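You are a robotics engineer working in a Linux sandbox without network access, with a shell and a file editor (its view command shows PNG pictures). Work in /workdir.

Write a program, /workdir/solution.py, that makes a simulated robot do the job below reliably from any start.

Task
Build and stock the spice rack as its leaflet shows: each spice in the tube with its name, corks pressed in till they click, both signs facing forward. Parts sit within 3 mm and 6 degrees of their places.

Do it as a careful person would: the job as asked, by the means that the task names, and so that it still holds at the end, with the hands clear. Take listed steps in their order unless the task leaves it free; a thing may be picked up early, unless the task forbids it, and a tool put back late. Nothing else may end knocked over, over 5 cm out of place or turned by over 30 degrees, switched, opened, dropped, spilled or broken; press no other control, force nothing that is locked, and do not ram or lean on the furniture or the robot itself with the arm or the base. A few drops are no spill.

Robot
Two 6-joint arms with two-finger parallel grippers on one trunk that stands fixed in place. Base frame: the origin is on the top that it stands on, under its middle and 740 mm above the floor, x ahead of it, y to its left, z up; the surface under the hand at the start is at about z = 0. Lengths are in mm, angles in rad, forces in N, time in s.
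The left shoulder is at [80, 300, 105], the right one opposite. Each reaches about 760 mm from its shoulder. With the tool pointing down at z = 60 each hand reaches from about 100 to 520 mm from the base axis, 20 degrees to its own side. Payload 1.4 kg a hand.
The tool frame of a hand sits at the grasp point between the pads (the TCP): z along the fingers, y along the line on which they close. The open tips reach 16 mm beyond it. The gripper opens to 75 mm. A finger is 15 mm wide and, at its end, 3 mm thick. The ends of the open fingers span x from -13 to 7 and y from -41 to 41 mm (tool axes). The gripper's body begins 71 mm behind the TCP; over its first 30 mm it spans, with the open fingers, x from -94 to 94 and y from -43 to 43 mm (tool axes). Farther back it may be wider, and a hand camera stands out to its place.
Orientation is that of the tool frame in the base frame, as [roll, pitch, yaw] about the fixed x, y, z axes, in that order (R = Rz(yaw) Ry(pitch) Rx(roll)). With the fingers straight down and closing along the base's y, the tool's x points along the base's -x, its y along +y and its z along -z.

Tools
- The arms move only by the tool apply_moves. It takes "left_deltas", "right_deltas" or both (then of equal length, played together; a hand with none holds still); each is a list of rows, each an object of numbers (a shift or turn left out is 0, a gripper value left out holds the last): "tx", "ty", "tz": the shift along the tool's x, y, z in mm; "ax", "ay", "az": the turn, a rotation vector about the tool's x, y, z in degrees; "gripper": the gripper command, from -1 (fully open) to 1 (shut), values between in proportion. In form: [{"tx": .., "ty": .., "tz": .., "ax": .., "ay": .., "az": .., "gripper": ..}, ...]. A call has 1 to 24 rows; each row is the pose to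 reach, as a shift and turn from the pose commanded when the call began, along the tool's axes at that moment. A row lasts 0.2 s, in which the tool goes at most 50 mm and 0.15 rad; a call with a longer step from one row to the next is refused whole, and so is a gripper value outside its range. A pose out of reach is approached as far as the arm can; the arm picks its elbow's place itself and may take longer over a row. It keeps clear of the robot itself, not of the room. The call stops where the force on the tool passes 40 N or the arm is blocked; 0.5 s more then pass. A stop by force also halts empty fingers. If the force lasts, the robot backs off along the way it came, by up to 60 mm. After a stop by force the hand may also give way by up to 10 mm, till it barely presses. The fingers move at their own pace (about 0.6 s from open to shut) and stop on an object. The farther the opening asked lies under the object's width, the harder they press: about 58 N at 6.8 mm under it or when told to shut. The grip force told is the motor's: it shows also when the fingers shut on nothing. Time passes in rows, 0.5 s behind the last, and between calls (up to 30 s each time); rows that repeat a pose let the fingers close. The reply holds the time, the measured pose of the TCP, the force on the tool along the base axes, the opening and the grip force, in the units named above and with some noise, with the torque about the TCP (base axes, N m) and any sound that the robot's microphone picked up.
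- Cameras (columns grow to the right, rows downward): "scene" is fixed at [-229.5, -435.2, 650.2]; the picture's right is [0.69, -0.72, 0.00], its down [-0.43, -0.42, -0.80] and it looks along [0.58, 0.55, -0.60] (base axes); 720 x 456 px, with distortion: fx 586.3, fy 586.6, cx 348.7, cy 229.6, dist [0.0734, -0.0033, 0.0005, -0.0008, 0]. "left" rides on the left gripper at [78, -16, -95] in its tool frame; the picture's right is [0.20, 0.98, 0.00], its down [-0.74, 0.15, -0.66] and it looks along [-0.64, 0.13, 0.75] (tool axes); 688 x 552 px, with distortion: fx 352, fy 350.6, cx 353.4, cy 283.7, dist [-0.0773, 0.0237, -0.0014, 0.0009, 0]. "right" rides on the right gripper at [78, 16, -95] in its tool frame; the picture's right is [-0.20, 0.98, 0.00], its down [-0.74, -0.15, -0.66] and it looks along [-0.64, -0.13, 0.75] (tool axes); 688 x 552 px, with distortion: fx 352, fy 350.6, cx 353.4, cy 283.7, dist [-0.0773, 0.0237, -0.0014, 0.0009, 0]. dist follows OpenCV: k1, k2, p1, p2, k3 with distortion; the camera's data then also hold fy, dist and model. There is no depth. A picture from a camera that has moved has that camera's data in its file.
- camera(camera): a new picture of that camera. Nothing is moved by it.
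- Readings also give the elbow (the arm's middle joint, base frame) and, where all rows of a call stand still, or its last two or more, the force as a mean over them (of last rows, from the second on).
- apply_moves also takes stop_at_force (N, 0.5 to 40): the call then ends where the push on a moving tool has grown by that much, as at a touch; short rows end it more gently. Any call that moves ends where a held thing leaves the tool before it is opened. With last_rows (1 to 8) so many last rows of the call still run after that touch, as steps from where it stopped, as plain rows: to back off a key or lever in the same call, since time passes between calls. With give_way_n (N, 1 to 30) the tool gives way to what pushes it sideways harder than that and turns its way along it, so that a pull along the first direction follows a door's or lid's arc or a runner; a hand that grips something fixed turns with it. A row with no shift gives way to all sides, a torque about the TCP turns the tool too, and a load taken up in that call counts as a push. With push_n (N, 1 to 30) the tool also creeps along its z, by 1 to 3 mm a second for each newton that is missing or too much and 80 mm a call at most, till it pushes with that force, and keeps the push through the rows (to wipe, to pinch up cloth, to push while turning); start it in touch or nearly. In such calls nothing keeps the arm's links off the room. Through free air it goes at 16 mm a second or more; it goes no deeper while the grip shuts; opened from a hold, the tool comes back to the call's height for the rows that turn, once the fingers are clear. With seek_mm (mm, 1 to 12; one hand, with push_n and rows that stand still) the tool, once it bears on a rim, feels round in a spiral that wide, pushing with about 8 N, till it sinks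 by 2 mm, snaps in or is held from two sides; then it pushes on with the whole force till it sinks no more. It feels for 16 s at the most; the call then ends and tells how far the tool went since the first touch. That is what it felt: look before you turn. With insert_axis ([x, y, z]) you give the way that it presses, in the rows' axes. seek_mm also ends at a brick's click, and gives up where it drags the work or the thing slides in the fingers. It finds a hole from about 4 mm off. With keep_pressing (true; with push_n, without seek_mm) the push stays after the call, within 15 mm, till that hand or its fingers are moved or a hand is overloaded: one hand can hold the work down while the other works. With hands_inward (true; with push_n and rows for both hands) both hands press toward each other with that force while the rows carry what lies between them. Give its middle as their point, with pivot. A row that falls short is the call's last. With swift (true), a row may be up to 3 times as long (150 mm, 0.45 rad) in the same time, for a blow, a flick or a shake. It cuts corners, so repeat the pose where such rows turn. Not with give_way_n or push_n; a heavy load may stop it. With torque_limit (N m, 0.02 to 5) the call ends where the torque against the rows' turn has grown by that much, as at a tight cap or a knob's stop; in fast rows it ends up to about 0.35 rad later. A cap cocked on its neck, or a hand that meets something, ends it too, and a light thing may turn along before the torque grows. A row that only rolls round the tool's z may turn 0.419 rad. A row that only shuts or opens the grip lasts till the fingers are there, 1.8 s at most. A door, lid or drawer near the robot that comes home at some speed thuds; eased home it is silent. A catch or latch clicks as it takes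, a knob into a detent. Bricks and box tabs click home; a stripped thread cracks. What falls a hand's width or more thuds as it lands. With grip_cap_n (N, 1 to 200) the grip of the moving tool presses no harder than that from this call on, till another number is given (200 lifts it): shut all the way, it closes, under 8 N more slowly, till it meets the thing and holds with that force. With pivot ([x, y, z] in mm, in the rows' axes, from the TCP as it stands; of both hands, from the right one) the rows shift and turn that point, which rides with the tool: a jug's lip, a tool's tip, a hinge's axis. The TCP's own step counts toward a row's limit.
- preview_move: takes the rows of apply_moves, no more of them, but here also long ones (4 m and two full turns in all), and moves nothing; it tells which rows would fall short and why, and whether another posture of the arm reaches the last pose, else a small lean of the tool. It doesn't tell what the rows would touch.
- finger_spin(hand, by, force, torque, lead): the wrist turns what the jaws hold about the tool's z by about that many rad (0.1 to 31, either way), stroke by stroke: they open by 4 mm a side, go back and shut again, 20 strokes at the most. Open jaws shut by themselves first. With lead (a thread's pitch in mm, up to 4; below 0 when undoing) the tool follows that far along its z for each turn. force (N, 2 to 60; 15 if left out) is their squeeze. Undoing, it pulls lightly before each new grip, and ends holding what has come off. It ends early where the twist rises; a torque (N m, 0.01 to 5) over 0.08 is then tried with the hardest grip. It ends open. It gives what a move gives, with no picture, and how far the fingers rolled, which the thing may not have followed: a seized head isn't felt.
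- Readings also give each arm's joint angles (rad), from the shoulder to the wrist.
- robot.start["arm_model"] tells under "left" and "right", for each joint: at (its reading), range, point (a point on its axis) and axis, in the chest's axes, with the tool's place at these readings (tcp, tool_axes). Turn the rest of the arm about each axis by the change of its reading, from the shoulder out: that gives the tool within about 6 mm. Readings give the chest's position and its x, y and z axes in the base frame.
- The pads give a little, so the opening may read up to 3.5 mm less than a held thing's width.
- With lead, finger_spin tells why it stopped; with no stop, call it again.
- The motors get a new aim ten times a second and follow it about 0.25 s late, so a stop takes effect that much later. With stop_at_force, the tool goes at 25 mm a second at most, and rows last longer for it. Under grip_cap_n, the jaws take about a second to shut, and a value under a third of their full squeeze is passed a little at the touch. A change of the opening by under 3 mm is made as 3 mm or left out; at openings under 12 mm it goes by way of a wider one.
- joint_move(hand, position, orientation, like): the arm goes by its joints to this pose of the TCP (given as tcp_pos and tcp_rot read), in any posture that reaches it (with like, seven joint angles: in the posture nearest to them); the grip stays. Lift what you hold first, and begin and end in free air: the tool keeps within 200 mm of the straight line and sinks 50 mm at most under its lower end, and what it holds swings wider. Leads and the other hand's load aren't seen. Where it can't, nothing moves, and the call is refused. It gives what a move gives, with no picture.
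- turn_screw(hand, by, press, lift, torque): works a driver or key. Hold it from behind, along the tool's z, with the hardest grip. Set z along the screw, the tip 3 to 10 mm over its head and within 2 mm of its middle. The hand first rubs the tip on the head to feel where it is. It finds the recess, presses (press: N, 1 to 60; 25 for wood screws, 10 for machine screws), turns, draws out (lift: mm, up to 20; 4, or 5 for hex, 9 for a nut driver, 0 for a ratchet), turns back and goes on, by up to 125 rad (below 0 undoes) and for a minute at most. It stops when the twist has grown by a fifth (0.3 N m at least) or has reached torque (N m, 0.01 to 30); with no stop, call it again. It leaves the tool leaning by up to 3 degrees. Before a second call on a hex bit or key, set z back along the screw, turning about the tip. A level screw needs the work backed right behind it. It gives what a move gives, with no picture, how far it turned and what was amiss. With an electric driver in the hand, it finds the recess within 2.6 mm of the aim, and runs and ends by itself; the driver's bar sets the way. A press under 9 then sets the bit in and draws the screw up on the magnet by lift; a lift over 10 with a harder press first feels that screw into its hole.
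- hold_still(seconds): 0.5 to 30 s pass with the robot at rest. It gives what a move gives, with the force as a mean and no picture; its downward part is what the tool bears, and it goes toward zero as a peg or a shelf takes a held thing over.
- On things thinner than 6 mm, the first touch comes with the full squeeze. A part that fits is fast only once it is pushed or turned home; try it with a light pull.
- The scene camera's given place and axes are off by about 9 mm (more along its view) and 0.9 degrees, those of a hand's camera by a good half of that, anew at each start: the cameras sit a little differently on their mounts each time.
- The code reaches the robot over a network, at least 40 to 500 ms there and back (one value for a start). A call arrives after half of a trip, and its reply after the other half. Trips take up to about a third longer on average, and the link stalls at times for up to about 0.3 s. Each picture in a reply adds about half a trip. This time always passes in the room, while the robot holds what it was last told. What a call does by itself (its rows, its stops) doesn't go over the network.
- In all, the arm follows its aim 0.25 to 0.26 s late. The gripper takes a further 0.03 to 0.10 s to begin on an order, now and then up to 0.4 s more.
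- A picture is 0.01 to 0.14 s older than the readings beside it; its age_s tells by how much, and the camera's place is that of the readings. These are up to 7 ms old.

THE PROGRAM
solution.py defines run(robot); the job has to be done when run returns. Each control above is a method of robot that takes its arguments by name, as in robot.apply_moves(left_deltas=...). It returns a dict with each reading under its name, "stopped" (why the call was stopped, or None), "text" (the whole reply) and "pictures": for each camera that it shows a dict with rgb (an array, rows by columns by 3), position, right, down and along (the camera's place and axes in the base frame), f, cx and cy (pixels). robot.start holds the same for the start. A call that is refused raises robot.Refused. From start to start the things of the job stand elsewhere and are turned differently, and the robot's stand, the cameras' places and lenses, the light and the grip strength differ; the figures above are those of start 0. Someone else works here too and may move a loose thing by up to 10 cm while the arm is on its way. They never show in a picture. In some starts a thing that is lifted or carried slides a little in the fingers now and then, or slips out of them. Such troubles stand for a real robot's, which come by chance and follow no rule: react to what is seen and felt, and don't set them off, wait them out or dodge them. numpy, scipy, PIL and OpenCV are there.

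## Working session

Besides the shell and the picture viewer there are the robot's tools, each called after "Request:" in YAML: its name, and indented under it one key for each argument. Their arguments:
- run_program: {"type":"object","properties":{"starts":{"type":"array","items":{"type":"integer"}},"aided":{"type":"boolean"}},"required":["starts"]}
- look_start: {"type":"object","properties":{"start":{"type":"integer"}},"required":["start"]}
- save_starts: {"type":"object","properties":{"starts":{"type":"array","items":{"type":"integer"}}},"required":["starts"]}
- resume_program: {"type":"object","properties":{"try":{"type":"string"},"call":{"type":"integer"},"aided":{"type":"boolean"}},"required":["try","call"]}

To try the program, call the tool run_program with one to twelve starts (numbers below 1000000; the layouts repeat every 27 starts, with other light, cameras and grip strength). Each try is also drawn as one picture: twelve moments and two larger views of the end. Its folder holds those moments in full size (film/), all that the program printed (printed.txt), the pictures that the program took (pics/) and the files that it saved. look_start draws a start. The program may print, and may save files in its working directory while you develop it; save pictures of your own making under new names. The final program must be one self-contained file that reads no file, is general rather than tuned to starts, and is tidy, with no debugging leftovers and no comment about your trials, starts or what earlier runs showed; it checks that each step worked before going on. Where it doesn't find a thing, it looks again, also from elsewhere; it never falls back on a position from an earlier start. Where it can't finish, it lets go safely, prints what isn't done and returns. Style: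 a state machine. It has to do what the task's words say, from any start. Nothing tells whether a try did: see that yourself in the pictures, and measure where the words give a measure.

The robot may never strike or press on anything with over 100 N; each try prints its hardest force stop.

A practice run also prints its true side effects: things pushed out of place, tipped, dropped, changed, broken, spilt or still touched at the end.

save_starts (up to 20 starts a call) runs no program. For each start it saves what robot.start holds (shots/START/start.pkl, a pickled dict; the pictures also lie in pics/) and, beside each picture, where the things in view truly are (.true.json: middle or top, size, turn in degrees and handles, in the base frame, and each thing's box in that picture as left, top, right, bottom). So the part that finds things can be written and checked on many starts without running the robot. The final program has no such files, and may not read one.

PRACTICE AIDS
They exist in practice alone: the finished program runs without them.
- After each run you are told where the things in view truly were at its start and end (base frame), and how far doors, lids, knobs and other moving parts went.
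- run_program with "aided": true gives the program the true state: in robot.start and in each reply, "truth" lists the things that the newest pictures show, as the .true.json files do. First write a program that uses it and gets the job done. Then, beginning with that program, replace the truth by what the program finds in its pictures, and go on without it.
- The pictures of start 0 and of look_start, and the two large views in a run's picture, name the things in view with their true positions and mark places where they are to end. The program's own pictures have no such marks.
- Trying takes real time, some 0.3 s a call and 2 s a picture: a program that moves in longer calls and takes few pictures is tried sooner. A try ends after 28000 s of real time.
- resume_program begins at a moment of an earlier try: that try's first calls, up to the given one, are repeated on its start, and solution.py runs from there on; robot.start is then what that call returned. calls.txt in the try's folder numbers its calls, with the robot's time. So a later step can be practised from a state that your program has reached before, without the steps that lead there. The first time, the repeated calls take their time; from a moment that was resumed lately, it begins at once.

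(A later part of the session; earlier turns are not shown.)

```bash
cd /workdir; cat lib/90_job.py
```

```text
# ---------------------------------------------------------------------------------------------
# The job
# ---------------------------------------------------------------------------------------------

SURVEY_POSES = {
    "left": ((85, 280, 200, 20, -90, 35), (80, 260, 200, 15, 10, 20), (45, 330, 210, 15, 80, 15), (25, 240, 200, 15, 0, 0),
             (45, 220, 240, 30, -100, 10), (10, 310, 240, 25, -110, 25), (-5, 300, 210, 15, -40, 15),
             (-5, 200, 210, 18, 20, -15), (-30, 220, 200, 15, -20, 0), (-25, 320, 210, 25, -110, 35),
             (-45, 240, 220, 25, -110, 15), (-55, 260, 200, 15, -10, 10), (-40, 340, 200, 20, 40, -15),
             (-65, 170, 240, 35, 110, 0)),
    "right": ((-5, 240, 200, 15, -90, -5), (5, 300, 210, 15, -30, 15), (10, 210, 200, 15, 20, -15), (35, 220, 200, 15, -10, 0),
              (30, 230, 220, 30, 90, -25), (40, 330, 220, 25, 110, -35), (60, 270, 220, 35, 110, -35),
              (55, 260, 200, 15, 10, -10), (45, 340, 200, 20, -40, 15), (65, 170, 240, 35, -110, 0))}
SEARCH_RADII = (90, 160, 300, 600)
PECKS = ((0, 0), (-1, 0), (1, 0), (-2, 0), (2, 0), (0, 1), (0, -1), (-3, 0), (3, 0), (-1, 1), (1, -1), (-1, -1), (1, 1),
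         (0, 2), (0, -2))
GRIP_SPREADS = ((2.5, 0.6, 1.2, 0.5, 0.7, 0.5), (5, 0.6, 5, 0.5, 7, 0.5), (12, 0.6, 12, 0.5, 20, 0.5))
HELD_SIGN_SPREAD = np.array([1.5, 0.6, 1.2, 0.5 * DEG, 0.7 * DEG, 0.5 * DEG])
TIPPING_PUSHES = (3.2, 3.8, 3.0, 4.4, 3.5, 2.6, 5.0, 4.0, 2.0, 3.2)
MOST_TRIES = 9
MOST_TROUBLES = 40


class State(Enum):
    WAKE = auto()
    SURVEY = auto()
    SEARCH = auto()
    CHOOSE = auto()
    REACH = auto()
    GRASP = auto()
    TURN = auto()
    REPLAN = auto()
    CARRY = auto()
    AIM = auto()
    INSERT = auto()
    WITHDRAW = auto()
    PRESS = auto()
    BALANCE = auto()
    SET_DOWN = auto()
    REGRIP = auto()
    RELEASE = auto()
    CHECK = auto()
    INSPECT = auto()
    RECOVER = auto()
    GIVE_UP = auto()
    DONE = auto()


class Job:
    """The state machine. Each state is the method of its name, which returns the next state.

    One arm works at a time, while the other is parked. It moves part along legs; hold is the hold that it is
    making for or has, and way_back the pose to which it can draw back in a straight line. A part that is
    only put aside is to end far from the points away_from.
    """

    def __init__(self, robot):
        self.arms = [Arm(robot, hand) for hand in SIDE]
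        self.bench = Bench()
        self.stage = State.WAKE
        self.part = self.wanted = self.hold = self.way_back = self.away_from = None
        self.legs = []
        self.carrying = False
        self.pecks = 0
        self.tries = Counter()
        self.searches = Counter()

    def run(self):
        state, troubles = State.WAKE, 0
        while state is not State.DONE:
            try:
                state = getattr(self, state.name.lower())()
            except Exception as trouble:
                print(f"{state.name}: {trouble}")
                troubles += 1 if self.stage is State.CHOOSE else MOST_TROUBLES / 4
                state = State.RECOVER if troubles < MOST_TROUBLES else State.GIVE_UP

    # Getting about

    def load(self):
        return apply(inv(self.hold.grip.tool), self.part.shape.cloud) if self.carrying else None

    def way_to(self, q):
        arm, bench = self.arm, self.bench
        return route(arm, q, bench.obstacles(), self.load()) or route(arm, q, bench.things(), self.load())

    def travel(self, q, way=None):
        arm = self.arm
        way = way or self.way_to(q)
        if way is None:
            arm.shunned.append(q)
            raise Trouble(f"the {arm.hand} arm has no free way")
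        self.way_back = None
        if not arm.anchored:
            arm.anchor()
        arm.follow(way)
        if np.abs(arm.q - q).max() > 6 * DEG:
            arm.barred.append(q)
            arm.anchor()
            raise Trouble(f"the {arm.hand} arm fell short")

    def use(self, arm):
        if arm is not self.arm:
            self.travel(parking(self.arm.hand))
            self.arm = arm

    def look_over(self, points, weights, count):
        """New pictures from wherever the points can be seen best."""
        arms = [self.arm] if self.carrying else self.arms
        chosen = choose_lookouts(arms, points, weights, self.bench.obstacles(), count, self.load())
        pictures = []
        for arm, q in sorted(chosen, key=lambda option: option[0] is not self.arm):
            self.use(arm)
            if way := self.way_to(q):
                self.travel(q, way)
                pictures.append(arm.picture())
        return pictures

    def look_at(self, parts, count):
        points = np.vstack([apply(part.T, part.shape.edges[::8, :3]) for part in parts])
        return self.look_over(points, np.ones(len(points)), count)

    # Finding out where things are

    def wake(self):
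        """Lifts the hands off the table, and finds how their cameras sit."""
        for arm in self.arms:
            if arm.T[2, 3] < 200:
                arm.rise()
            arm.anchor()
            for swing in (25, 0, 45):
                arm.follow([inverse(arm.hand, polar_pose(arm.hand, swing * SIDE[arm.hand], 250, 300, 65))])
                if arm.find_camera() > 0.6:
                    break
            arm.follow([parking(arm.hand)])
        self.stage = State.SURVEY
        return State.SURVEY

    def survey(self):
        pictures = []
        for arm in self.arms:
            for numbers in SURVEY_POSES[arm.hand]:
                arm.follow([inverse(arm.hand, polar_pose(arm.hand, *numbers))])
                pictures.append(arm.picture())
            arm.follow([parking(arm.hand)])
        self.bench = Bench()
        self.bench.learn(pictures)
        self.stage = State.CHOOSE
        return State.CHOOSE

    def search(self):
        """Looks for a part, first near where it was last known to be, and each time farther afield."""
        bench, part, self.wanted = self.bench, self.wanted, None
        rounds, turn_in_round = divmod(self.searches[part], len(SEARCH_RADII))
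        radius = SEARCH_RADII[turn_in_round]
        self.searches[part] += 1
        if part.last_place is None:
            weights = bench.unseen * np.exp(-(norm(TABLE_POINTS - bench.centre()) / 350) ** 2)
        else:
            weights = np.exp(-(norm((TABLE_POINTS - part.last_place)[:, :2]) / radius) ** 2)
            weights *= bench.unseen + 0.1 if turn_in_round > 1 else 1
        pictures = self.look_over(TABLE_POINTS, weights, 6)
        bench.look_for(part, pictures, radius, rounds > 0)
        print(f"{part.name}: {'not found' if part.T is None else 'found'}")
        if part.put_in and (part.kind.drop and turn_in_round if part.T is None else bench.is_seated(part)):
            part.fitted, part.T = True, bench.seat(part)
        return State.REPLAN if self.carrying else State.CHOOSE

    # Deciding what to do next

    def choose(self):
        bench = self.bench
        if bench.base.T is not None and bench.base.T[0, 1] > (0.9 if self.tries[bench.base] < 6 else 0):
            bench.base.fitted = True
        waiting = [part for part in bench.parts if not part.fitted]
        if not waiting:
            return State.INSPECT
        due = [part for part in waiting if part.step == waiting[0].step]
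        for part in waiting:
            if part.T is None and self.searches[part] < len(SEARCH_RADII) * (2 if part in due else 1):
                self.wanted = part
                return State.SEARCH
        due = [part for part in due if part.T is not None and self.tries[part] < MOST_TRIES]
        for part in sorted(due, key=lambda part: self.tries[part]):
            if self.begin(part):
                return State.REACH
        for part in due:
            self.tries[part] += 1
            if (other := self.blocker(part)) and self.begin(other, bench.ends(part)):
                return State.REACH
        for part in due:
            if part is not bench.base and self.tries[part] > 2:
                bench.miss(part)
            elif part is not bench.base:
                part.lose()
        return State.CHOOSE if due else State.GIVE_UP

    def begin(self, part, away_from=None):
        """Plans a part's trip. Returns whether there is one."""
        self.part, self.away_from, self.legs = part, away_from, self.plan(part, away_from)
        self.tries[part] += bool(self.legs)
        return bool(self.legs)

    def plan(self, part, away_from=None, without=()):
        """The legs that take a part to its seat, or else to the table away from some points; or None."""
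        bench = self.bench
        for things in (bench.obstacles(part, *without), bench.things(part, *without)):
            for _ in range(25):
                start = InHand(self.hold) if self.carrying else bench.site(part, part.T, things)
                if part is bench.base:
                    legs = plan_turn(self.arms, part, start, things)
                elif away_from is None:
                    legs = plan_trip(self.arms, part, start, bench.seat_site(part, things), things)
                else:
                    legs = plan_aside(self.arms, part, start, things, away_from)
                if legs is None:
                    break
                if all(hold.allowed(hold.arm is self.arm) for leg in legs for hold in (leg.pick, leg.place) if hold.cost):
                    return legs
        return None

    def blocker(self, part):
        """A loose part that keeps this one from being taken or from being put in; or None."""
        loose = [other for other in self.bench.parts[1:]
                 if other is not part and other.T is not None and other.kind.rests and not other.fitted]
        loose.sort(key=lambda other: other.shape.distance(apply(inv(other.T), self.bench.ends(part))).min())
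        return next((other for n, other in enumerate(loose[:5]) if self.plan(part, without=loose[:n + 1])), None)

    def replan(self):
        """Plans the rest of the trip for the part as it is held now."""
        self.tries[self.part] += 1 / 3
        if self.tries[self.part] > MOST_TRIES:
            return State.GIVE_UP
        self.legs = self.plan(self.part, self.away_from) or self.legs
        self.legs[0].place.grip = self.hold.grip
        return State.CARRY

    def off_plan(self):
        """Whether the part has slid in the fingers, or its place has moved, by more than the plan allows for."""
        planned = self.legs[0].place
        slip = untwist(inv(planned.grip.tool) @ self.hold.grip.tool)
        return norm(slip[:3]) > 6 or norm(slip[3:]) > 4 * DEG or norm((planned.T - self.hold.T)[:2, 3]) > 10

    # Picking a part up

    def reach(self):
        """Brings the open hand near the part, and looks whether it is still there."""
        hold = self.hold = self.legs[0].pick
        self.use(hold.arm)
        self.arm.open_to(hold.grip.opening)
        self.travel(self.arm.angles(hold.outside()))
        self.aim_at_part((2.5, 5, 12))
        return State.GRASP

    def aim_at_part(self, reaches):
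        """Moves the aim to where the part is. If it has been missed there before and found again, the fingers decide."""
        bench, part, hold = self.bench, self.part, self.hold
        T = bench.spot(self.arm.picture(), part, hold.T, reaches)
        if T is not None:
            moved = farthest_shift(part.shape, T, hold.T)
            part.T = hold.T = T
            if moved > 10:
                raise Trouble(f"the {part.name} has been moved")
        elif not bench.misses_at(hold.T):
            bench.miss(part)
            raise Trouble(f"the {part.name} isn't where it was")

    def grasp(self):
        """Puts the fingers round the part, and has a last look from there."""
        arm, hold = self.arm, self.hold
        self.way_back = hold.outside()
        arm.slide(hold.outside())
        self.part.handled = True
        arm.slide(shifted(hold.tool(), 3 * unit(hold.back)))
        arm.settle(hold.tool(), tolerance=1.0)
        self.aim_at_part((1.5, 4))
        arm.settle(hold.tool(), tolerance=1.0)
        return self.take()

    def take(self):
        """Shuts the fingers on the part and, unless it is the base, lifts it out."""
        arm, hold, part = self.arm, self.hold, self.part
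        arm.shut(part.kind.squeeze)
        if not hold.grip.fits(arm.gap):
            self.bench.miss(part)
            raise Trouble(f"the fingers missed the {part.name}")
        hold.grip = hold.grip.as_taken(inv(hold.T) @ arm.T)
        self.searches[part] = 0
        if self.legs[0].way:
            return State.TURN
        part.T = part.last_pose = None
        self.carrying, self.way_back = True, hold.tool(hold.rise)
        arm.slide(hold.tool(hold.rise), 0.15)
        self.look_at_grip()
        return State.CARRY

    def turn(self):
        """Slides the base round on the table, bearing down on it a little. It gives too little hold to be carried."""
        arm, hold, leg = self.arm, self.hold, self.legs[0]
        try:
            arm.follow([arm.angles(shifted(T, (hold.T[2, 3] - 1.5) * Z) @ hold.grip.tool) for T in leg.way[1:]], 0.25)
            arm.ease(arm.T, 8, 0.3)
        finally:
            self.part.T, hold.back = hold.part_pose(), leg.place.back
            hold.T, self.way_back = self.part.T, shifted(arm.T, hold.back)
            self.bench.fix_rack()
        return State.RELEASE

    def look_at_grip(self):
        """Makes sure that the part is in the hand, and finds how it sits there. Returns the picture."""
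        arm, hold, part = self.arm, self.hold, self.part
        if not hold.grip.holds(arm.gap):
            raise Trouble(f"the {part.name} has left the fingers")
        picture = arm.picture()
        T, fit = locate_widely(picture, part.shape, hold.part_pose(), GRIP_SPREADS, self.bench.things(), arm.T, (4, 2))
        if fit.support > 0.3:
            hold.grip = replace(hold.grip, tool=inv(T) @ arm.T)
        return picture

    # Putting it in its place

    def carry(self):
        self.hold = replace(self.legs[0].place, grip=self.hold.grip)
        if self.off_plan():
            return State.REPLAN
        self.travel(self.arm.angles(self.hold.tool(self.hold.rise)))
        self.pecks, self.arm.heard, self.part.put_in = 0, "", False
        return State.AIM if len(self.legs) == 1 and self.away_from is None else State.SET_DOWN

    def aim_at_seat(self):
        """Looks at the held part and at the rack together, and moves the aim to where the seat is.

        A spice is let go so high that the fingertips stay out of its tube. Returns the picture.
        """
        bench, hold, part = self.bench, self.hold, self.part
        picture = self.look_at_grip()
        load = Thing(part.name, part.shape, hold.part_pose())
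        if not bench.locate_rack(picture, hold.T[:3, 3], [load]) and not self.searches[bench.base]:
            self.wanted, bench.base.last_place = bench.base, bench.base.middle()
            raise Trouble("the rack isn't where it was")
        seat = min(part.kind.alike(bench.seat(part)), key=lambda T: norm(T[:3, :3] - hold.T[:3, :3]).sum())
        hold.T = shifted(seat, part.kind.drop * Z)
        if part.host.shape is TUBE:
            hold.T = shifted(hold.T, bench.tube_sway(picture, part.host, [load]))
        if part.kind.drop:
            tips = apply(hold.T @ hold.grip.tool, FINGER_PIECES[0])[:, 2].min()
            hold.T = shifted(hold.T, max(0.0, apply(part.host.T, (TUBE.height + 4) * Z)[2] - tips) * Z)
        return picture

    def aim(self):
        """Hovers the part over its seat. A sign is canted, so that one corner has to find the slot first."""
        arm, hold, kind = self.arm, self.hold, self.part.kind
        self.way_back = hold.tool(hold.rise)
        if self.pecks >= len(PECKS):
            arm.shunned.append(arm.angles(hold.tool()))
            raise Trouble(f"the {self.part.name} doesn't go in")
        hold.cant = hold.best_cant(kind.cant)
        for _ in range(2):
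            self.aim_at_seat()
            if self.off_plan():
                self.bench.fix_rack()
                return State.REPLAN
            hold.nudge = self.peck()
            arm.settle(hold.tool(kind.entry - kind.drop + abs(hold.cant) * kind.shape.solids[0].half[0] + 3), hold.foot())
        return State.INSERT

    def peck(self):
        """How far beside the seat to aim, after meeting its rim: across a slot, else mostly along the line of sight."""
        hold, kind, (first, second) = self.hold, self.part.kind, PECKS[self.pecks]
        if hold.cant:
            return np.array([kind.sweep * (second / 2 - np.sign(hold.cant)), 0.9 * first - 0.6, 0])
        ahead = unit((hold.T[:3, 3] - self.arm.calibration.camera(self.arm.q)[:3, 3]) * [1, 1, 0])
        return ((kind.recession + 1.3 * first) * ahead + 1.3 * second * np.cross(Z, ahead)) @ hold.T[:3, :3]

    def sink(self, height, step=10):
        """Lowers the held part, never more than a step beyond where it has got to. Returns whether it got nearly that low."""
        while True:
            aim = max(height, self.hold.height() - step)
            self.arm.ease(self.hold.tool(aim), 16)
            if self.hold.height() > aim + 4.5 or aim == height:
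                return self.hold.height() < height + 5

    def insert(self):
        hold, kind = self.hold, self.part.kind
        rim = kind.entry - kind.drop
        if hold.cant:
            self.sink(rim - 1)
            hold.nudge[0] = math.copysign(0.8 * kind.sweep, hold.cant)
            self.arm.ease(hold.tool(rim - 1))
            hold.nudge[0], hold.cant = 0.6 * hold.nudge[0], 0.0
        if self.sink(rim - 6) and hold.height() < rim - 2.5:
            if self.sink(0 if kind.drop else -2) and kind.drop:
                self.arm.settle(hold.tool(), hold.foot())
        maybe_home = hold.height() < kind.doubt + 1 or self.clicked() or kind.shape is HEADER
        return State.PRESS if maybe_home else State.WITHDRAW

    def withdraw(self):
        self.pecks += 1
        self.arm.slide(self.hold.tool(self.hold.rise), 0.1)
        return State.AIM

    def clicked(self):
        return "snap" in self.arm.heard or "click" in self.arm.heard

    def press(self):
        """Pushes the part home, a cork till it clicks, and takes the load off again."""
        arm, hold, part = self.arm, self.hold, self.part
        for force in part.kind.pushes * (3 if part.shape is CORK else 1):
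            if not self.clicked():
                with contextlib.suppress(Stopped):
                    arm.ease(arm.T, 10, 0.6, -force * Z, hold.foot())
        if part.kind.pushes:
            arm.ease(arm.T, 8, 0.6)
        if not self.clicked():
            picture = self.aim_at_seat()
            if part.shape is HEADER:
                self.gauge_sign(picture)
            if hold.height() > part.kind.doubt:
                return State.WITHDRAW
        part.put_in = True
        return State.BALANCE if part.shape is HEADER else State.RELEASE

    def gauge_sign(self, picture):
        """The tall sign can slide in the fingers all but unseen. Decides whether it stands in its slot or on the rim."""
        hold, T = self.hold, self.hold.part_pose()
        frame = pose(T[:3, :3], self.arm.T[:3, 3])
        options = []
        for slide in grid([0, self.part.kind.entry], np.linspace(-3, 3, 5)).sum(1) - hold.height():
            found, fit = locate([picture], HEADER, shifted(T, slide * Z), HELD_SIGN_SPREAD, self.bench.things(), (), frame)
            options.append((fit.support - 0.005 * abs(slide), found))
        hold.grip = replace(hold.grip, tool=inv(max(options, key=lambda option: option[0])[1]) @ self.arm.T)

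    def balance(self):
        """Leaves the tall sign resting on the back wall of its slot, all but upright, and looks whether it stays so."""
        arm, hold, part = self.arm, self.hold, self.part
        hold.nudge = apply(inv(hold.T), hold.part_pose()[:3, 3]) * [1, 0, 1]
        standing = hold.T @ pose(None, hold.nudge)
        hold.nudge[1] = 2.5
        for attempt, push in enumerate(2 * TIPPING_PUSHES):
            if attempt:
                arm.shut(part.kind.squeeze)
            self.tip_back(standing, push)
            picture = arm.picture()
            self.bench.locate_rack(picture, hold.T[:3, 3], [Thing(part.name, HEADER, standing)])
            seat = self.bench.seat(part)
            T, fit = self.bench.locate_sign(picture, part, seat)
            if fit.support > 0.5 and 0.5 < apply(inv(seat) @ T, HEADER.middle)[1] < np.interp(attempt, (2, 16), (2.2, 3.3)):
                break
        return State.RELEASE

    def tip_back(self, standing, push):
        """Leans the sign forward to lever its foot to the back wall, lets go, and has one finger push it past the upright."""
        arm, hold = self.arm, self.hold
        arm.ease(standing @ pose(rot_x(3 * DEG), (0, 2, 0.5)) @ hold.grip.as_taken(inv(standing) @ arm.T).tool, 10, 0.6)
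        arm.open_to(hold.grip.width + 2 * RELEASE_PLAY)
        for backward, rows in ((RELEASE_PLAY - 4, 6), (RELEASE_PLAY + push, 16), (hold.nudge[1], 8)):
            arm.ease(standing @ pose(None, backward * Y) @ hold.grip.tool, rows, 0.3)

    def set_down(self):
        """Puts the part on the table, feeling for it."""
        arm, hold = self.arm, self.hold
        self.way_back = hold.tool(hold.rise)
        self.look_at_grip()
        if self.off_plan():
            return State.REPLAN
        arm.settle(hold.tool(12), hold.foot(), 1.0)
        self.sink(-15, 6)
        arm.ease(arm.T, 8, 0.6)
        height = hold.height()
        if height > 7:
            arm.shunned.append(arm.angles(hold.tool()))
            raise Trouble(f"something is under the {self.part.name}")
        if self.legs[1:] and not self.part.kind.rests:
            return State.REGRIP
        for other in (hold, *(leg.pick for leg in self.legs[1:2])):
            other.T = shifted(other.T, height * Z)
        return State.RELEASE

    def regrip(self):
        """Takes another hold of a sign that stands on the table, between loosened fingers."""
        arm, new = self.arm, self.legs[1].pick
        way = regrip_way(self.hold, new, self.bench.things())
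        if way is None:
            raise Trouble(f"the fingers can't get round the {self.part.name}")
        self.hold, self.legs = new, self.legs[1:]
        arm.open_to(LOOSE_GAP)
        arm.follow(way, 0.2)
        arm.settle(new.tool(), tolerance=1.0)
        self.part.T = new.T
        return self.take()

    def release(self):
        arm, hold, part = self.arm, self.hold, self.part
        arm.open_to(min(OPEN, hold.grip.width + 2 * RELEASE_PLAY))
        self.carrying, part.T, self.way_back = False, hold.T, hold.outside()
        part.fitted = part.put_in
        arm.slide(hold.outside(), 0.15)
        self.legs = self.legs[1:]
        return State.REACH if self.legs else State.CHECK

    # Checking the work

    def check(self):
        """Looks whether the part is in its seat: from where the hand is, and if in doubt from elsewhere."""
        bench, part = self.bench, self.part
        for arm in self.arms:
            arm.shunned.clear()
        self.searches[bench.base] = 0
        if part is bench.base and not bench.locate_rack(self.arm.picture(), part.middle()):
            part.lose()
            return State.CHOOSE
        bench.fix_rack()
        if not part.fitted:
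            return State.CHOOSE
        doubtful = self.verify([part], [self.arm.picture()])
        print(f"{part.name}: {'not seen in place' if doubtful else 'in place'}")
        return State.CHOOSE

    def verify(self, parts, pictures):
        """Takes back a part that a closer look doesn't show in its place either. Returns those that stay in doubt.

        What is under the corks has been checked before, and stays where it is.
        """
        bench, doubtful = self.bench, []
        verdicts = bench.judge(parts, pictures)
        corked = any(cork.fitted for cork in bench.step(6))
        for part in parts:
            buried = corked and part.step < 6
            if part in verdicts and verdicts[part].miss <= part.kind.play or buried and part not in verdicts:
                continue
            verdict = bench.judge([part], pictures + self.look_at([part], 2)).get(part)
            if verdict is None or verdict.miss <= part.kind.play:
                continue
            if not buried and self.tries[part] < 4:
                self.tries[part] += 1
                part.fitted, part.T = False, bench.base.T @ verdict.on_base
                if verdict.miss == math.inf:
                    part.lose()
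                raise Trouble(f"the {part.name} isn't in its place")
            doubtful.append(part.name)
        return doubtful

    def inspect(self):
        """Looks the finished rack over, and takes the hand away."""
        parts = self.bench.parts
        doubtful = self.verify(parts[1:], self.look_at(parts, 3))
        self.travel(parking(self.arm.hand))
        print("The spice rack is built and stocked." + (f" Not seen in place: {', '.join(doubtful)}." if doubtful else ""))
        return State.DONE

    # When things go wrong

    def recover(self):
        """Notes whether the hand still has its part, and lets it get clear."""
        arm, part = self.arm, self.part
        if not arm.anchored:
            arm.anchor()
        if self.carrying:
            arm.shut(part.kind.squeeze)
            if not self.hold.grip.holds(arm.gap):
                self.carrying, part.T, part.last_place = False, None, self.hold.part_pose()[:3, 3]
                self.way_back = None if self.way_back is None else shifted(arm.T, self.hold.back)
        if self.way_back is not None:
            way_back, self.way_back = self.way_back, None
            if not self.carrying:
                arm.open_to(self.hold.grip.opening)
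            arm.slide(way_back, 0.15)
        return State.SEARCH if self.wanted else State.REPLAN if self.carrying else self.stage

    def put_away(self):
        self.away_from, self.legs = (), self.plan(self.part, ())
        if self.legs and self.carry() is State.SET_DOWN and self.set_down() is State.RELEASE:
            self.release()

    def let_go(self):
        """Lowers the held part till it touches something, and opens the fingers."""
        if self.carrying:
            self.hold = Hold(self.arm, self.hold.grip, self.hold.part_pose(), 1.0)
            with contextlib.suppress(Trouble):
                self.sink(-300, 8)
            self.arm.open_to(min(OPEN, self.hold.grip.width + 2 * RELEASE_PLAY))
            self.carrying = False
            self.arm.slide(self.arm.T @ pose(None, -40 * Z))

    def give_up(self):
        steps = (self.put_away, self.let_go) if self.carrying else ()
        for step in (*steps, lambda: self.travel(parking(self.arm.hand))):
                step()
        print("Not done: " + (", ".join(part.name for part in self.bench.parts if not part.fitted) or "the last look"))
        return State.DONE


def run(robot):
    Job(robot).run()
```

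```bash
cd /workdir; cat lib/75_bench.py lib/70_arm.py
```

```text
# ---------------------------------------------------------------------------------------------
# The bench and what is on it
# ---------------------------------------------------------------------------------------------

TABLE_LOW, TABLE_HIGH = (-20, -480), (680, 800)
TABLE_POINTS = grid(*(np.arange(a + 15, b, 25) for a, b in zip(TABLE_LOW, TABLE_HIGH)), [15])
LABEL = grid(np.arange(-18, 19, 6), [-46.5], [6, 8, 14, 16])
HALF_TURN = pose(rot_z(math.pi))
SIGN_SPREAD = np.array([1, 0.4, 0.7, 0.5 * DEG, 0.4 * DEG, 0.4 * DEG])
SIGN_LEANS = np.linspace(-4.5, 4.5, 11) * DEG
RACK_SPREADS = ((2.5, 2.5, 1.5, 0.3, 0.3, 0.4), (7, 7, 2, 0.3, 0.3, 2))


def assembly(placed):
    """One shape out of several, each given with its place."""
    solids = [Solid(s.centre + at, s.half, s.round) for shape, at in placed for s in shape.solids]
    return Shape(solids, [shape.edges + np.r_[at, 0, 0, 0] for shape, at in placed])


def level_spreads(shape, T, reaches):
    """The spreads for a thing that rests on the level, within about each of the reaches of a pose."""
    turning = 0 if shape.round and stands_upright(T) else 1 / shape.radius / DEG
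    return [(reach, reach, min(reach, 2.5), 0.5, 0.5, reach * turning) for reach in reaches]


def farthest_shift(shape, A, B):
    return norm(apply(A, shape.cloud) - apply(B, shape.cloud)).max()


@dataclass
class Verdict:
    miss: float
    on_base: np.ndarray


class Bench:
    """What is known about the things on the table. The pose of a thing that hasn't been found is None.

    An arm sees the rack a little differently from each posture. The poses of the rack's parts follow the
    latest look, while rack is the level pose of the base that every look starts from.
    """

    def __init__(self):
        self.parts = kit()
        self.base, self.rail = self.step(1) + self.step(3)
        self.stands = stands()
        self.scenery = list(fixtures())
        self.clutter = []
        self.rack = None
        self.unseen = np.ones(len(TABLE_POINTS))
        self.empty_places = []

    def step(self, number):
        return [part for part in self.parts if part.step == number]

    def things(self, *but):
        return [thing for thing in (*self.parts, *self.stands, *self.scenery) if thing.T is not None and thing not in but]

    def obstacles(self, *but):
        """The things, and what is better kept clear of as well: clutter, a lost part's last pose, the tall sign's sway."""
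        parts = [part for part in self.parts if part not in but]
        ghosts = [Thing(part.name, part.shape, part.last_pose) for part in parts if part.T is None and part.last_pose is not None]
        halos = [Thing(part.name, HEADER_HALO, part.T) for part in parts if part.T is not None and part.shape is HEADER]
        return self.things(*but) + self.clutter + ghosts + halos

    def seat(self, part):
        return self.base.T @ part.seat

    def is_seated(self, part):
        return norm((part.T - self.seat(part))[:3, 3]) < 3

    def ends(self, part):
        """Where a part is, and where it has to go."""
        return np.array([part.middle(), apply(self.rack @ part.seat, part.shape.middle)])

    def centre(self):
        """The middle of the work."""
        return np.mean([300 * X] + [part.middle() for part in self.parts if part.T is not None], 0)

    def over_seat(self, part, point):
        return bool(part.host and part.host.fitted) and point is not None and norm((point - self.seat(part)[:3, 3])[:2]) < 20

    def frame(self):
        """The wooden parts of the rack, as far as it is built."""
        return [part for part in self.parts if part is self.base or part.fitted and part.step <= 3]

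    def outline(self, holder, landmarks=()):
        """The shape by which the rack or a stand is known."""
        if holder is self.base:
            return assembly([(part.shape, part.seat[:3, 3]) for part in (*self.frame(), *landmarks)])
        flat = [(part.shape, at) for step, places in holder.places.items() for part, at in zip(self.step(step), places)
                if not (part.fitted or part.shape.round)]
        return assembly([(holder.shape, ORIGIN), *flat])

    def contents(self, holder):
        """The parts that are in the rack or in a stand."""
        if holder is self.base:
            return [part for part in self.parts[1:] if part.fitted]
        return [part for part in self.parts if part.T is not None and holder.holds(part.T)]

    def move(self, holder, T):
        """Takes it that the rack or a stand is at a pose, with all that is in it."""
        for part in self.contents(holder):
            part.T = T @ (part.seat if part.fitted else inv(holder.T) @ part.T)
        holder.T = T

    def fix_rack(self):
        """Lets later looks start from where the rack was seen last."""
        T = self.base.T
        self.rack = pose(rot_z(math.atan2(T[1, 0], T[0, 0])), T[:3, 3] * [1, 1, 0])
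        self.move(self.base, self.rack)

    # Finding things anywhere

    def learn(self, pictures):
        """Calibrates the arms from pictures of the whole table, and finds what stands on it."""
        bundle = Bundle(pictures)
        bundle.solve((30, 20, 10, 6, 3, 2, 1, 0.7))
        bundle.mark_table()
        bundle.solve((3, 1.5, 0.7))
        overview = Overview(pictures, TABLE_LOW, TABLE_HIGH)
        self.find_holders(overview, 0.3)
        self.find(self.rail, overview, 0.3)
        flat = [thing for thing in (self.base, self.rail, *self.stands) if thing.T is not None]
        bundle.solve((3, 3, 2, 2, 1.5, 1, 1, 0.7, 0.7, 0.7), flat)
        overview = Overview(pictures, TABLE_LOW, TABLE_HIGH)
        self.find_holders(overview)
        for step in (7.5, 2, 7, 5):
            self.find(self.step(step)[0], overview)
        self.scenery += find_leaflets(bundle.points[bundle.sure()], self.things())
        for step in (3, 4, 6):
            self.find(self.step(step)[0], overview)
        self.map_clutter(overview)
        self.note_seen(pictures)

    def look_for(self, part, pictures, radius, keen):
        """Looks for a part within a radius of where it was. A keen look asks less of a likeness."""
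        overview = Overview(pictures, TABLE_LOW, TABLE_HIGH)
        self.note_seen(pictures)
        self.find_holders(overview, 0.3 if keen else 0.4)
        if part.last_place is not None and part is not self.base:
            low, high = (part.last_place[:2] + side * (radius + 60 + part.shape.radius) for side in (-1, 1))
            overview = Overview(pictures, np.maximum(low, TABLE_LOW), np.minimum(high, TABLE_HIGH))
        if part is not self.base:
            self.find(part, overview, 0.35 if keen else 0.45)

    def note_seen(self, pictures):
        for picture in pictures:
            self.unseen *= 1 - 0.5 * view_worth(picture, TABLE_POINTS, self.obstacles())
        for thing in self.things():
            self.unseen[thing.shape.distance(apply(inv(thing.T), TABLE_POINTS)) < 10] = 0

    def find_holders(self, overview, least=0.4):
        """Finds the rack and the stands. One that has been seen before can't have gone far."""
        for holder in (self.base, *self.stands):
            shape, others = self.outline(holder), self.things(holder, *self.contents(holder))
            needed = least
            if holder.T is not None:
                there = examine(overview.pictures, shape, holder.T, others)
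                if there.support > 0.5:
                    self.move(holder, there.T)
                if there.support > 0.65 or not there.in_view:
                    continue
                needed = max(least, there.support + 0.1)
            found = overview.matches(from_above(shape, STANDING), 2 if holder is self.base else 1, 3, others)
            seen = [(score, examine(overview.pictures, shape, T, others, rise=1.5)) for score, T in found
                    if holder.T is None or norm(T[:3, 3] - holder.T[:3, 3]) < 200]
            seen = [(score * sighting.support, sighting.T) for score, sighting in seen if sighting.support > needed]
            if seen:
                T = max(seen, key=lambda pair: pair[0])[1]
                self.move(holder, self.turned_right(T, overview.pictures) if holder is self.base else T)
        if self.base.T is not None:
            self.fix_rack()

    def turned_right(self, T, pictures):
        """Of the two like poses of the base, the one that has the labels in front. The middle label is blue."""
        if self.base.fitted or self.base.handled:
            return max(T, T @ HALF_TURN, key=lambda T: T[:3, 0] @ self.rack[:3, 0])
        near = min(T, T @ HALF_TURN, key=lambda T: apply(T, LABEL)[:, 0].mean())
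        blue = [tint_at(pictures, BASE, near, self.things(self.base), LABEL + x * X)[1] for x in (0, SOCKET_X[0])]
        return near if blue[0] - blue[1] > 0.35 else near @ HALF_TURN

    def find(self, part, overview, least=0.45):
        """Looks for a part, and for the lost ones of its step: in the stands, in its seat, then on the table."""
        lost = [other for other in self.step(part.step) if other.T is None]
        kinds, others = list(dict.fromkeys(other.kind for other in lost)), self.things()

        def likely(kind, places, *reaches):
            seen = (examine(overview.pictures, kind.shape, T, others, *reaches) for T in places)
            seen = (replace(s, support=s.support + max(other.expects(s) for other in lost)) for s in seen)
            return [s for s in seen if s.support > least and self.misses_at(s.T) < 2
                    and min(norm(s.tint - other.tint) for other in lost) < kind.tint_play]

        places = [stand.T @ pose(None, at) for stand in self.stands if stand.T is not None
                  for at in stand.places.get(part.step, ())]
        places = [T for T in places if all(norm((T - other.T)[:3, 3]) > 10 for other in others)]
        seen = [s for kind in kinds for s in likely(kind, places, 1.5)]
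        if part in lost and (part.put_in or self.over_seat(part, part.last_place)) and not part.kind.drop:
            seen += [s for s in likely(part.kind, [self.seat(part)], 1.5, 4) if s.support > (0.55 if part.put_in else 0.63)]
        for kind in kinds if len(distinct(seen)) < len(lost) or part.kind is TUBE_KIND else ():
            for rest in kind.rests if part.handled or least < 0.4 else kind.rests[:1]:
                turns = 999 if kind.shape.round and stands_upright(rest) else 2 if kind.reversible or kind.turns == 2 else 1
                seen += likely(kind, [T @ rest for _, T in overview.matches(from_above(kind.shape, rest), turns, 12, others)])
        self.assign(lost, distinct(seen)[:len(lost)])

    def miss(self, part):
        """Notes that a part isn't where it was taken to be."""
        self.empty_places.append(part.T[:3, 3])
        part.lose()

    def misses_at(self, T):
        return sum(norm(T[:3, 3] - place) < 15 for place in self.empty_places)

    def assign(self, parts, sightings):
        """Gives each sighting to the part whose tint it has."""
        choices = itertools.permutations(parts, len(sightings))
        best = min(choices, key=lambda chosen: sum(norm(part.tint - seen.tint) ** 2 for part, seen in zip(chosen, sightings)))
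        for part, seen in zip(best, sightings):
            part.T = seen.T

    def map_clutter(self, overview):
        heights = np.maximum(overview.heights(), 18 * overview.coloured())
        for thing in self.things():
            level = heights if thing.name == "leaflet" else np.minimum(heights, thing.middle()[2])
            margin = 45 if thing.name == "arm foot" else 20
            heights[thing.shape.distance(apply(inv(thing.T), np.dstack([overview.xy, level]))) < margin] = 0
        patches, _ = ndimage.label(heights)
        heights[np.bincount(patches.ravel())[patches] < 45] = 0
        self.clutter = [Thing("clutter", Clutter(overview.low, heights), np.eye(4))]

    # Looking closely

    def spot(self, picture, part, T, reaches):
        """The pose of a part that should be within about the reaches of T, or None if it isn't."""
        for holder in (self.base, *self.stands) if part.kind.cant else ():
            if holder.holds(T):
                return self.spot_sign(picture, part, holder, apply(inv(holder.T), T[:3, 3]))
        found, fit = locate_widely(picture, part.shape, T, level_spreads(part.shape, T, reaches), self.things(part),
                                   pose(None, apply(T, part.shape.middle)))
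        if fit.count < 25:
            return T
        return found if fit.support > part.kind.likeness and abs(found[2, 3] - T[2, 3]) < 10 else None

    def spot_sign(self, picture, sign, holder, foot):
        """A sign shows too little of itself from the side, so it is found by the block that it stands in."""
        if not self.locate_holder(picture, holder, apply(holder.T, foot), RACK_SPREADS[:1]):
            return None
        upright = holder.T @ pose(None, foot)
        found, fit = self.locate_sign(picture, sign, upright)
        return found if fit.count >= 25 and fit.support > 0.45 else upright

    def locate_sign(self, picture, sign, T):
        """Fits a sign that stands in a slot at that pose, but for its lean."""
        others = self.things(sign)
        fits = (locate([picture], sign.shape, T @ pose(rot_x(lean)), SIGN_SPREAD, others, (3,)) for lean in SIGN_LEANS)
        return max(fits, key=lambda found: found[1].support * min(found[1].count, 50))

    def locate_holder(self, picture, holder, near, spreads, others=(), landmarks=()):
        """Fits the rack or a stand, most closely around a point. Returns False if the picture shows that it is gone.

        The farther a fit lies from where the thing was, the better it has to be.
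        """
        own = self.frame() if holder is self.base else [holder, *(part for part in self.contents(holder) if not part.shape.round)]
        others = [*self.things(*own, *landmarks), *others]
        T, fit = locate_widely(picture, self.outline(holder, landmarks), holder.T, spreads, others, pose(None, near))
        shift = norm((apply(T @ inv(holder.T), near) - near)[:2])
        there = fit.support > np.interp(shift, (3, 7), (0.4 if holder is self.base else 0.58, 0.6))
        if there:
            self.move(holder, T)
        return there or fit.count < 60

    def locate_rack(self, picture, near, others=()):
        """Fits the rack. Once it is stocked, its corks serve as landmarks where little of its frame is in view."""
        self.move(self.base, self.rack)
        corks = self.step(6)
        shown = visible_edges(picture, self.outline(self.base), self.rack, [*self.things(*self.frame()), *others])
        landmarks = corks if len(shown) < 100 and all(cork.fitted for cork in corks) else ()
        return self.locate_holder(picture, self.base, near, RACK_SPREADS, others, landmarks)

    def tube_sway(self, picture, tube, others):
        """How far the mouth of a tube in the rack is off its place."""
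        spread = np.array([0.5, 0.5, 0.2, 0.8 * DEG, 0.8 * DEG, 0])
        T, fit = locate([picture], TUBE, tube.T, spread, [*self.things(tube), *others], (4, 2))
        return (apply(T, TUBE.height * Z) - apply(tube.T, TUBE.height * Z)) * [1, 1, 0] * (fit.support > 0.3)

    def judge(self, parts, pictures):
        """For each fitted part that the pictures show: how far it is off its seat at best, and its pose on the base."""
        verdicts = {}
        for picture in pictures:
            self.locate_rack(picture, np.mean([part.middle() for part in parts], 0))
            for part in parts:
                loose = bool(part.kind.drop)
                spread = (3, 3, 1.5, 3, 3, 0) if loose else (1, 1, 2.5, 2.5, 1.5, 0)
                T, fit = (self.locate_sign(picture, part, part.T) if part.kind.cant
                          else locate_widely(picture, part.shape, part.T, [spread], self.things(part), part.T))
                miss = 0.0 if loose else norm(apply(T, part.shape.middle) - part.middle())
                there = fit.support > (0.25 if loose else 0.38 if part.kind.cant else 0.47)
                if fit.count >= (15 if loose else 35):
                    verdict = Verdict(miss if there else math.inf, inv(self.base.T) @ T)
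                    verdicts[part] = min(verdict, verdicts.get(part, verdict), key=lambda verdict: verdict.miss)
        return verdicts

    def site(self, part, T, things, rise=None):
        """The site of a part at a pose. The fingers may come close to the tube that it goes into."""
        if self.over_seat(part, T[:3, 3]) and part.host.shape is TUBE:
            things = [thing for thing in things if thing is not part.host]
        return Site(part, T, things, rise)

    def seat_site(self, part, things):
        """Where a part has to go."""
        kind = part.kind
        return self.site(part, shifted(self.seat(part), kind.drop * Z), things, kind.entry - kind.drop + HOVER)

# ---------------------------------------------------------------------------------------------
# An arm
# ---------------------------------------------------------------------------------------------

MOST_ROWS = 24
SHAKE = np.array([0.6, 1, -1, 0.7, -0.7, 0.6]) * DEG


class Trouble(Exception):
    """A step didn't work."""


class Stopped(Trouble):
    """The robot ended a move early."""


def floats(values):
    return [float(v) for v in values]


def drawn_back(T, out, up, back, lean):
    """A tool pose that is higher, farther back from the direction out and leaning more (in degrees)."""
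    return pose(turn(np.cross(out, Z) * lean * DEG) @ T[:3, :3], T[:3, 3] + up * Z - back * out)


class Arm:
    """Moves an arm to true poses. q holds its joint readings and aim the joint angles that it was last told.

    barred lists the joint angles that it can't take, and shunned those at which the present part gave trouble.
    """

    def __init__(self, robot, hand):
        self.robot, self.hand = robot, hand
        self.heard = ""
        self.note(robot.start)
        self.aim = self.q
        self.bias = np.zeros(6)
        self.anchored = False
        self.barred, self.shunned = [], []
        self.calibration = Calibration(hand, np.eye(4))
        self.last_picture = None

    def note(self, reply):
        R = Rotation.from_euler("xyz", reply[f"{self.hand}_tcp_rot"]).as_matrix()
        self.q = inverse(self.hand, pose(R, reply[f"{self.hand}_tcp_pos"]))
        self.gap = reply[f"{self.hand}_finger_gap"]
        self.heard += str(reply.get("heard", ""))
        return reply

    def flange(self, q):
        return links(self.hand, q)[-1]

    @property
    def T(self):
        return self.calibration.tool(self.q)

    def angles(self, T):
        q = self.calibration.angles(T)
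        if q is None:
            raise Trouble(f"a pose is out of the {self.hand} arm's reach")
        return q

    def anchor(self):
        """Tells the arm to stay where it is, so that its command is known exactly."""
        T, aim = self.flange(self.q), self.q
        side = -SIDE[self.hand]
        like = np.insert(self.q * [side, 1, 1, 1, side, side] + [0, 0, 0, 0, math.pi / 2, 0], 2, 0)
        with contextlib.suppress(self.robot.Refused):
            reply = self.note(self.robot.joint_move(hand=self.hand, position=floats(T[:3, 3]), like=floats(like),
                                                    orientation=floats(Rotation.from_matrix(T[:3, :3]).as_euler("xyz"))))
            self.aim, self.anchored = aim, not reply["stopped"]

    def rows(self, aims):
        back = inv(self.flange(self.aim))
        steps = (untwist(back @ self.flange(q)) / [1, 1, 1, DEG, DEG, DEG] for q in aims)
        return [dict(zip(("tx", "ty", "tz", "ax", "ay", "az"), floats(step))) for step in steps]

    def can_reach(self, q, other_parked):
        """Asks whether the arm may go to these joint angles with the other arm parked, and bars them if not."""
        answer = self.robot.preview_move(**{f"{self.hand}_deltas": self.rows(np.linspace(self.aim, q, 7)[1:])})["text"]
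        refused = "no clear posture" in answer and (other_parked or "other arm" not in answer)
        if refused:
            self.barred.append(q)
        return not refused

    def play(self, aims, grip=None, **options):
        """Plays one row for each set of joint angles."""
        aims = np.clip(aims, JOINT_LOW, JOINT_HIGH)
        for first in range(0, len(aims), MOST_ROWS):
            some = aims[first:first + MOST_ROWS]
            rows = self.rows(some)
            if grip is not None:
                rows[0]["gripper"] = float(grip)
            reply = self.note(self.robot.apply_moves(**{f"{self.hand}_deltas": rows}, **options))
            self.aim = some[-1]
            fell_short = "short by" in reply["text"]
            if fell_short:
                self.barred.append(self.q)
                self.shunned.append(aims[-1])
            if fell_short or reply["stopped"]:
                self.aim, self.anchored = self.q, False
                raise Stopped(f"the {self.hand} arm didn't get through: {reply['stopped'] or 'it fell short'}")

    def follow(self, way, pace=0.8):
        """Goes through joint angles, starting and ending gently."""
        way = np.array([self.aim, *(q + self.bias for q in way)])
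        fine = np.vstack([way[:1]] + [np.linspace(a, b, 9)[1:] for a, b in zip(way, way[1:])])
        steps = [untwist(inv(self.flange(a)) @ self.flange(b)) for a, b in zip(fine, fine[1:])]
        along = np.r_[0, np.cumsum([max(norm(s[:3]) / 45, norm(s[3:]) / 0.135, 1e-6) for s in steps])] / pace
        n = math.ceil(along[-1]) + 2
        speed = np.minimum(1, np.minimum(np.arange(n) + 1, n - np.arange(n)) / 3)
        marks = np.cumsum(speed) / speed.sum() * along[-1]
        self.play(np.array([np.interp(marks, along, joint) for joint in fine.T]).T)

    def slide(self, T, pace=0.2):
        """Goes along the straight line to a pose."""
        here = self.calibration.tool(self.aim - self.bias)
        count = 2 + int(norm(T[:3, 3] - here[:3, 3]) / 15)
        self.follow([self.angles(between(here, T, (k + 1) / count)) for k in range(count)], pace)

    def ease(self, T, rows=8, shake=1.2, force=ORIGIN, point=ORIGIN):
        """Goes straight to a pose in so many rows, with a fading shake that frees the joints from their friction.

        With a force, the aims lie as far beyond the pose as makes a point on the tool press with that force.
        """
        end = self.angles(T) + self.bias + force @ jacobian(self.hand, self.q, point) / STIFFNESS
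        rows = max(rows, math.ceil(np.abs(end - self.aim).max() / (2.5 * DEG)))
        if rows > 18:
            raise Trouble(f"the {self.hand} arm is too far from where it should be")
        aims = np.linspace(self.aim, end, rows + 1)[1:]
        shake *= np.clip(berth(self.hand, end, self.gap) / 25 - 0.2, 0, 1)
        k = np.arange(MOST_ROWS)
        self.play(aims[np.minimum(k, rows - 1)] + (shake * (-1) ** k * (1 - k / k[-1]))[:, None] * SHAKE)

    def settle(self, T, point=ORIGIN, tolerance=0.5):
        """Brings a point on the tool to where T has it, in free air, and learns the arm's bias on the way."""
        def miss():
            return norm((apply(T, point) - apply(self.T, point)) * [1, 1, 0.5])

        for attempt in range(3):
            if miss() < tolerance and (attempt or norm(untwist(inv(T) @ self.T)[3:]) < 0.4 * DEG):
                return
            if attempt:
                self.bias = np.clip(self.bias + 0.6 * (self.aim - self.q - self.bias), -1.5 * DEG, 1.5 * DEG)
            self.ease(T)
        if miss() > 4:
            self.shunned.append(self.q)
            self.bias = np.zeros(6)
            raise Trouble(f"something is in the {self.hand} arm's way")

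    def wait(self):
        self.play([self.aim] * 2)

    def open_to(self, gap):
        self.play([self.aim], grip=1 - 2 * gap / OPEN)

    def shut(self, squeeze):
        self.play([self.aim], grip=1, grip_cap_n=squeeze)
        self.wait()

    def snapshot(self):
        return self.robot.camera(camera=self.hand)["pictures"][self.hand]

    def picture(self):
        self.last_picture = Picture(self.snapshot(), self.calibration, self.gap)
        self.q = self.last_picture.q
        return self.last_picture

    def view(self, q):
        """A stand-in for the picture that the camera would take at these joint angles."""
        self.last_picture.clear_mask()
        view = copy.copy(self.last_picture)
        view.T = self.calibration.camera(q)
        return view

    def rise(self):
        """Goes up and back from where it starts, leaning as its wrist requires."""
        T, out = self.T, rot_z(self.q[0]) @ X
        steps = ((20, 0, 1), (45, 0, 6), (70, 8, 12), (95, 25, 18), (110, 45, 22))
        self.follow([self.angles(drawn_back(T, out, *step)) for step in steps], 0.6)

    def find_camera(self):
        """Finds where the camera sits on the hand, from the fingers at several openings. Returns the fit's support."""
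        shots = []
        for gap in (OPEN, OPEN / 2, OPEN / 10):
            self.open_to(gap)
            shots.append((self.snapshot(), self.gap, inv(self.flange(self.q))))
        told = twist(np.mean([untwist(back @ told_pose(data)) for data, _, back in shots], 0))
        self.calibration = Calibration(self.hand, told)
        return fit_mount(self.calibration, [Picture(data, self.calibration, gap) for data, gap, _ in shots])
```

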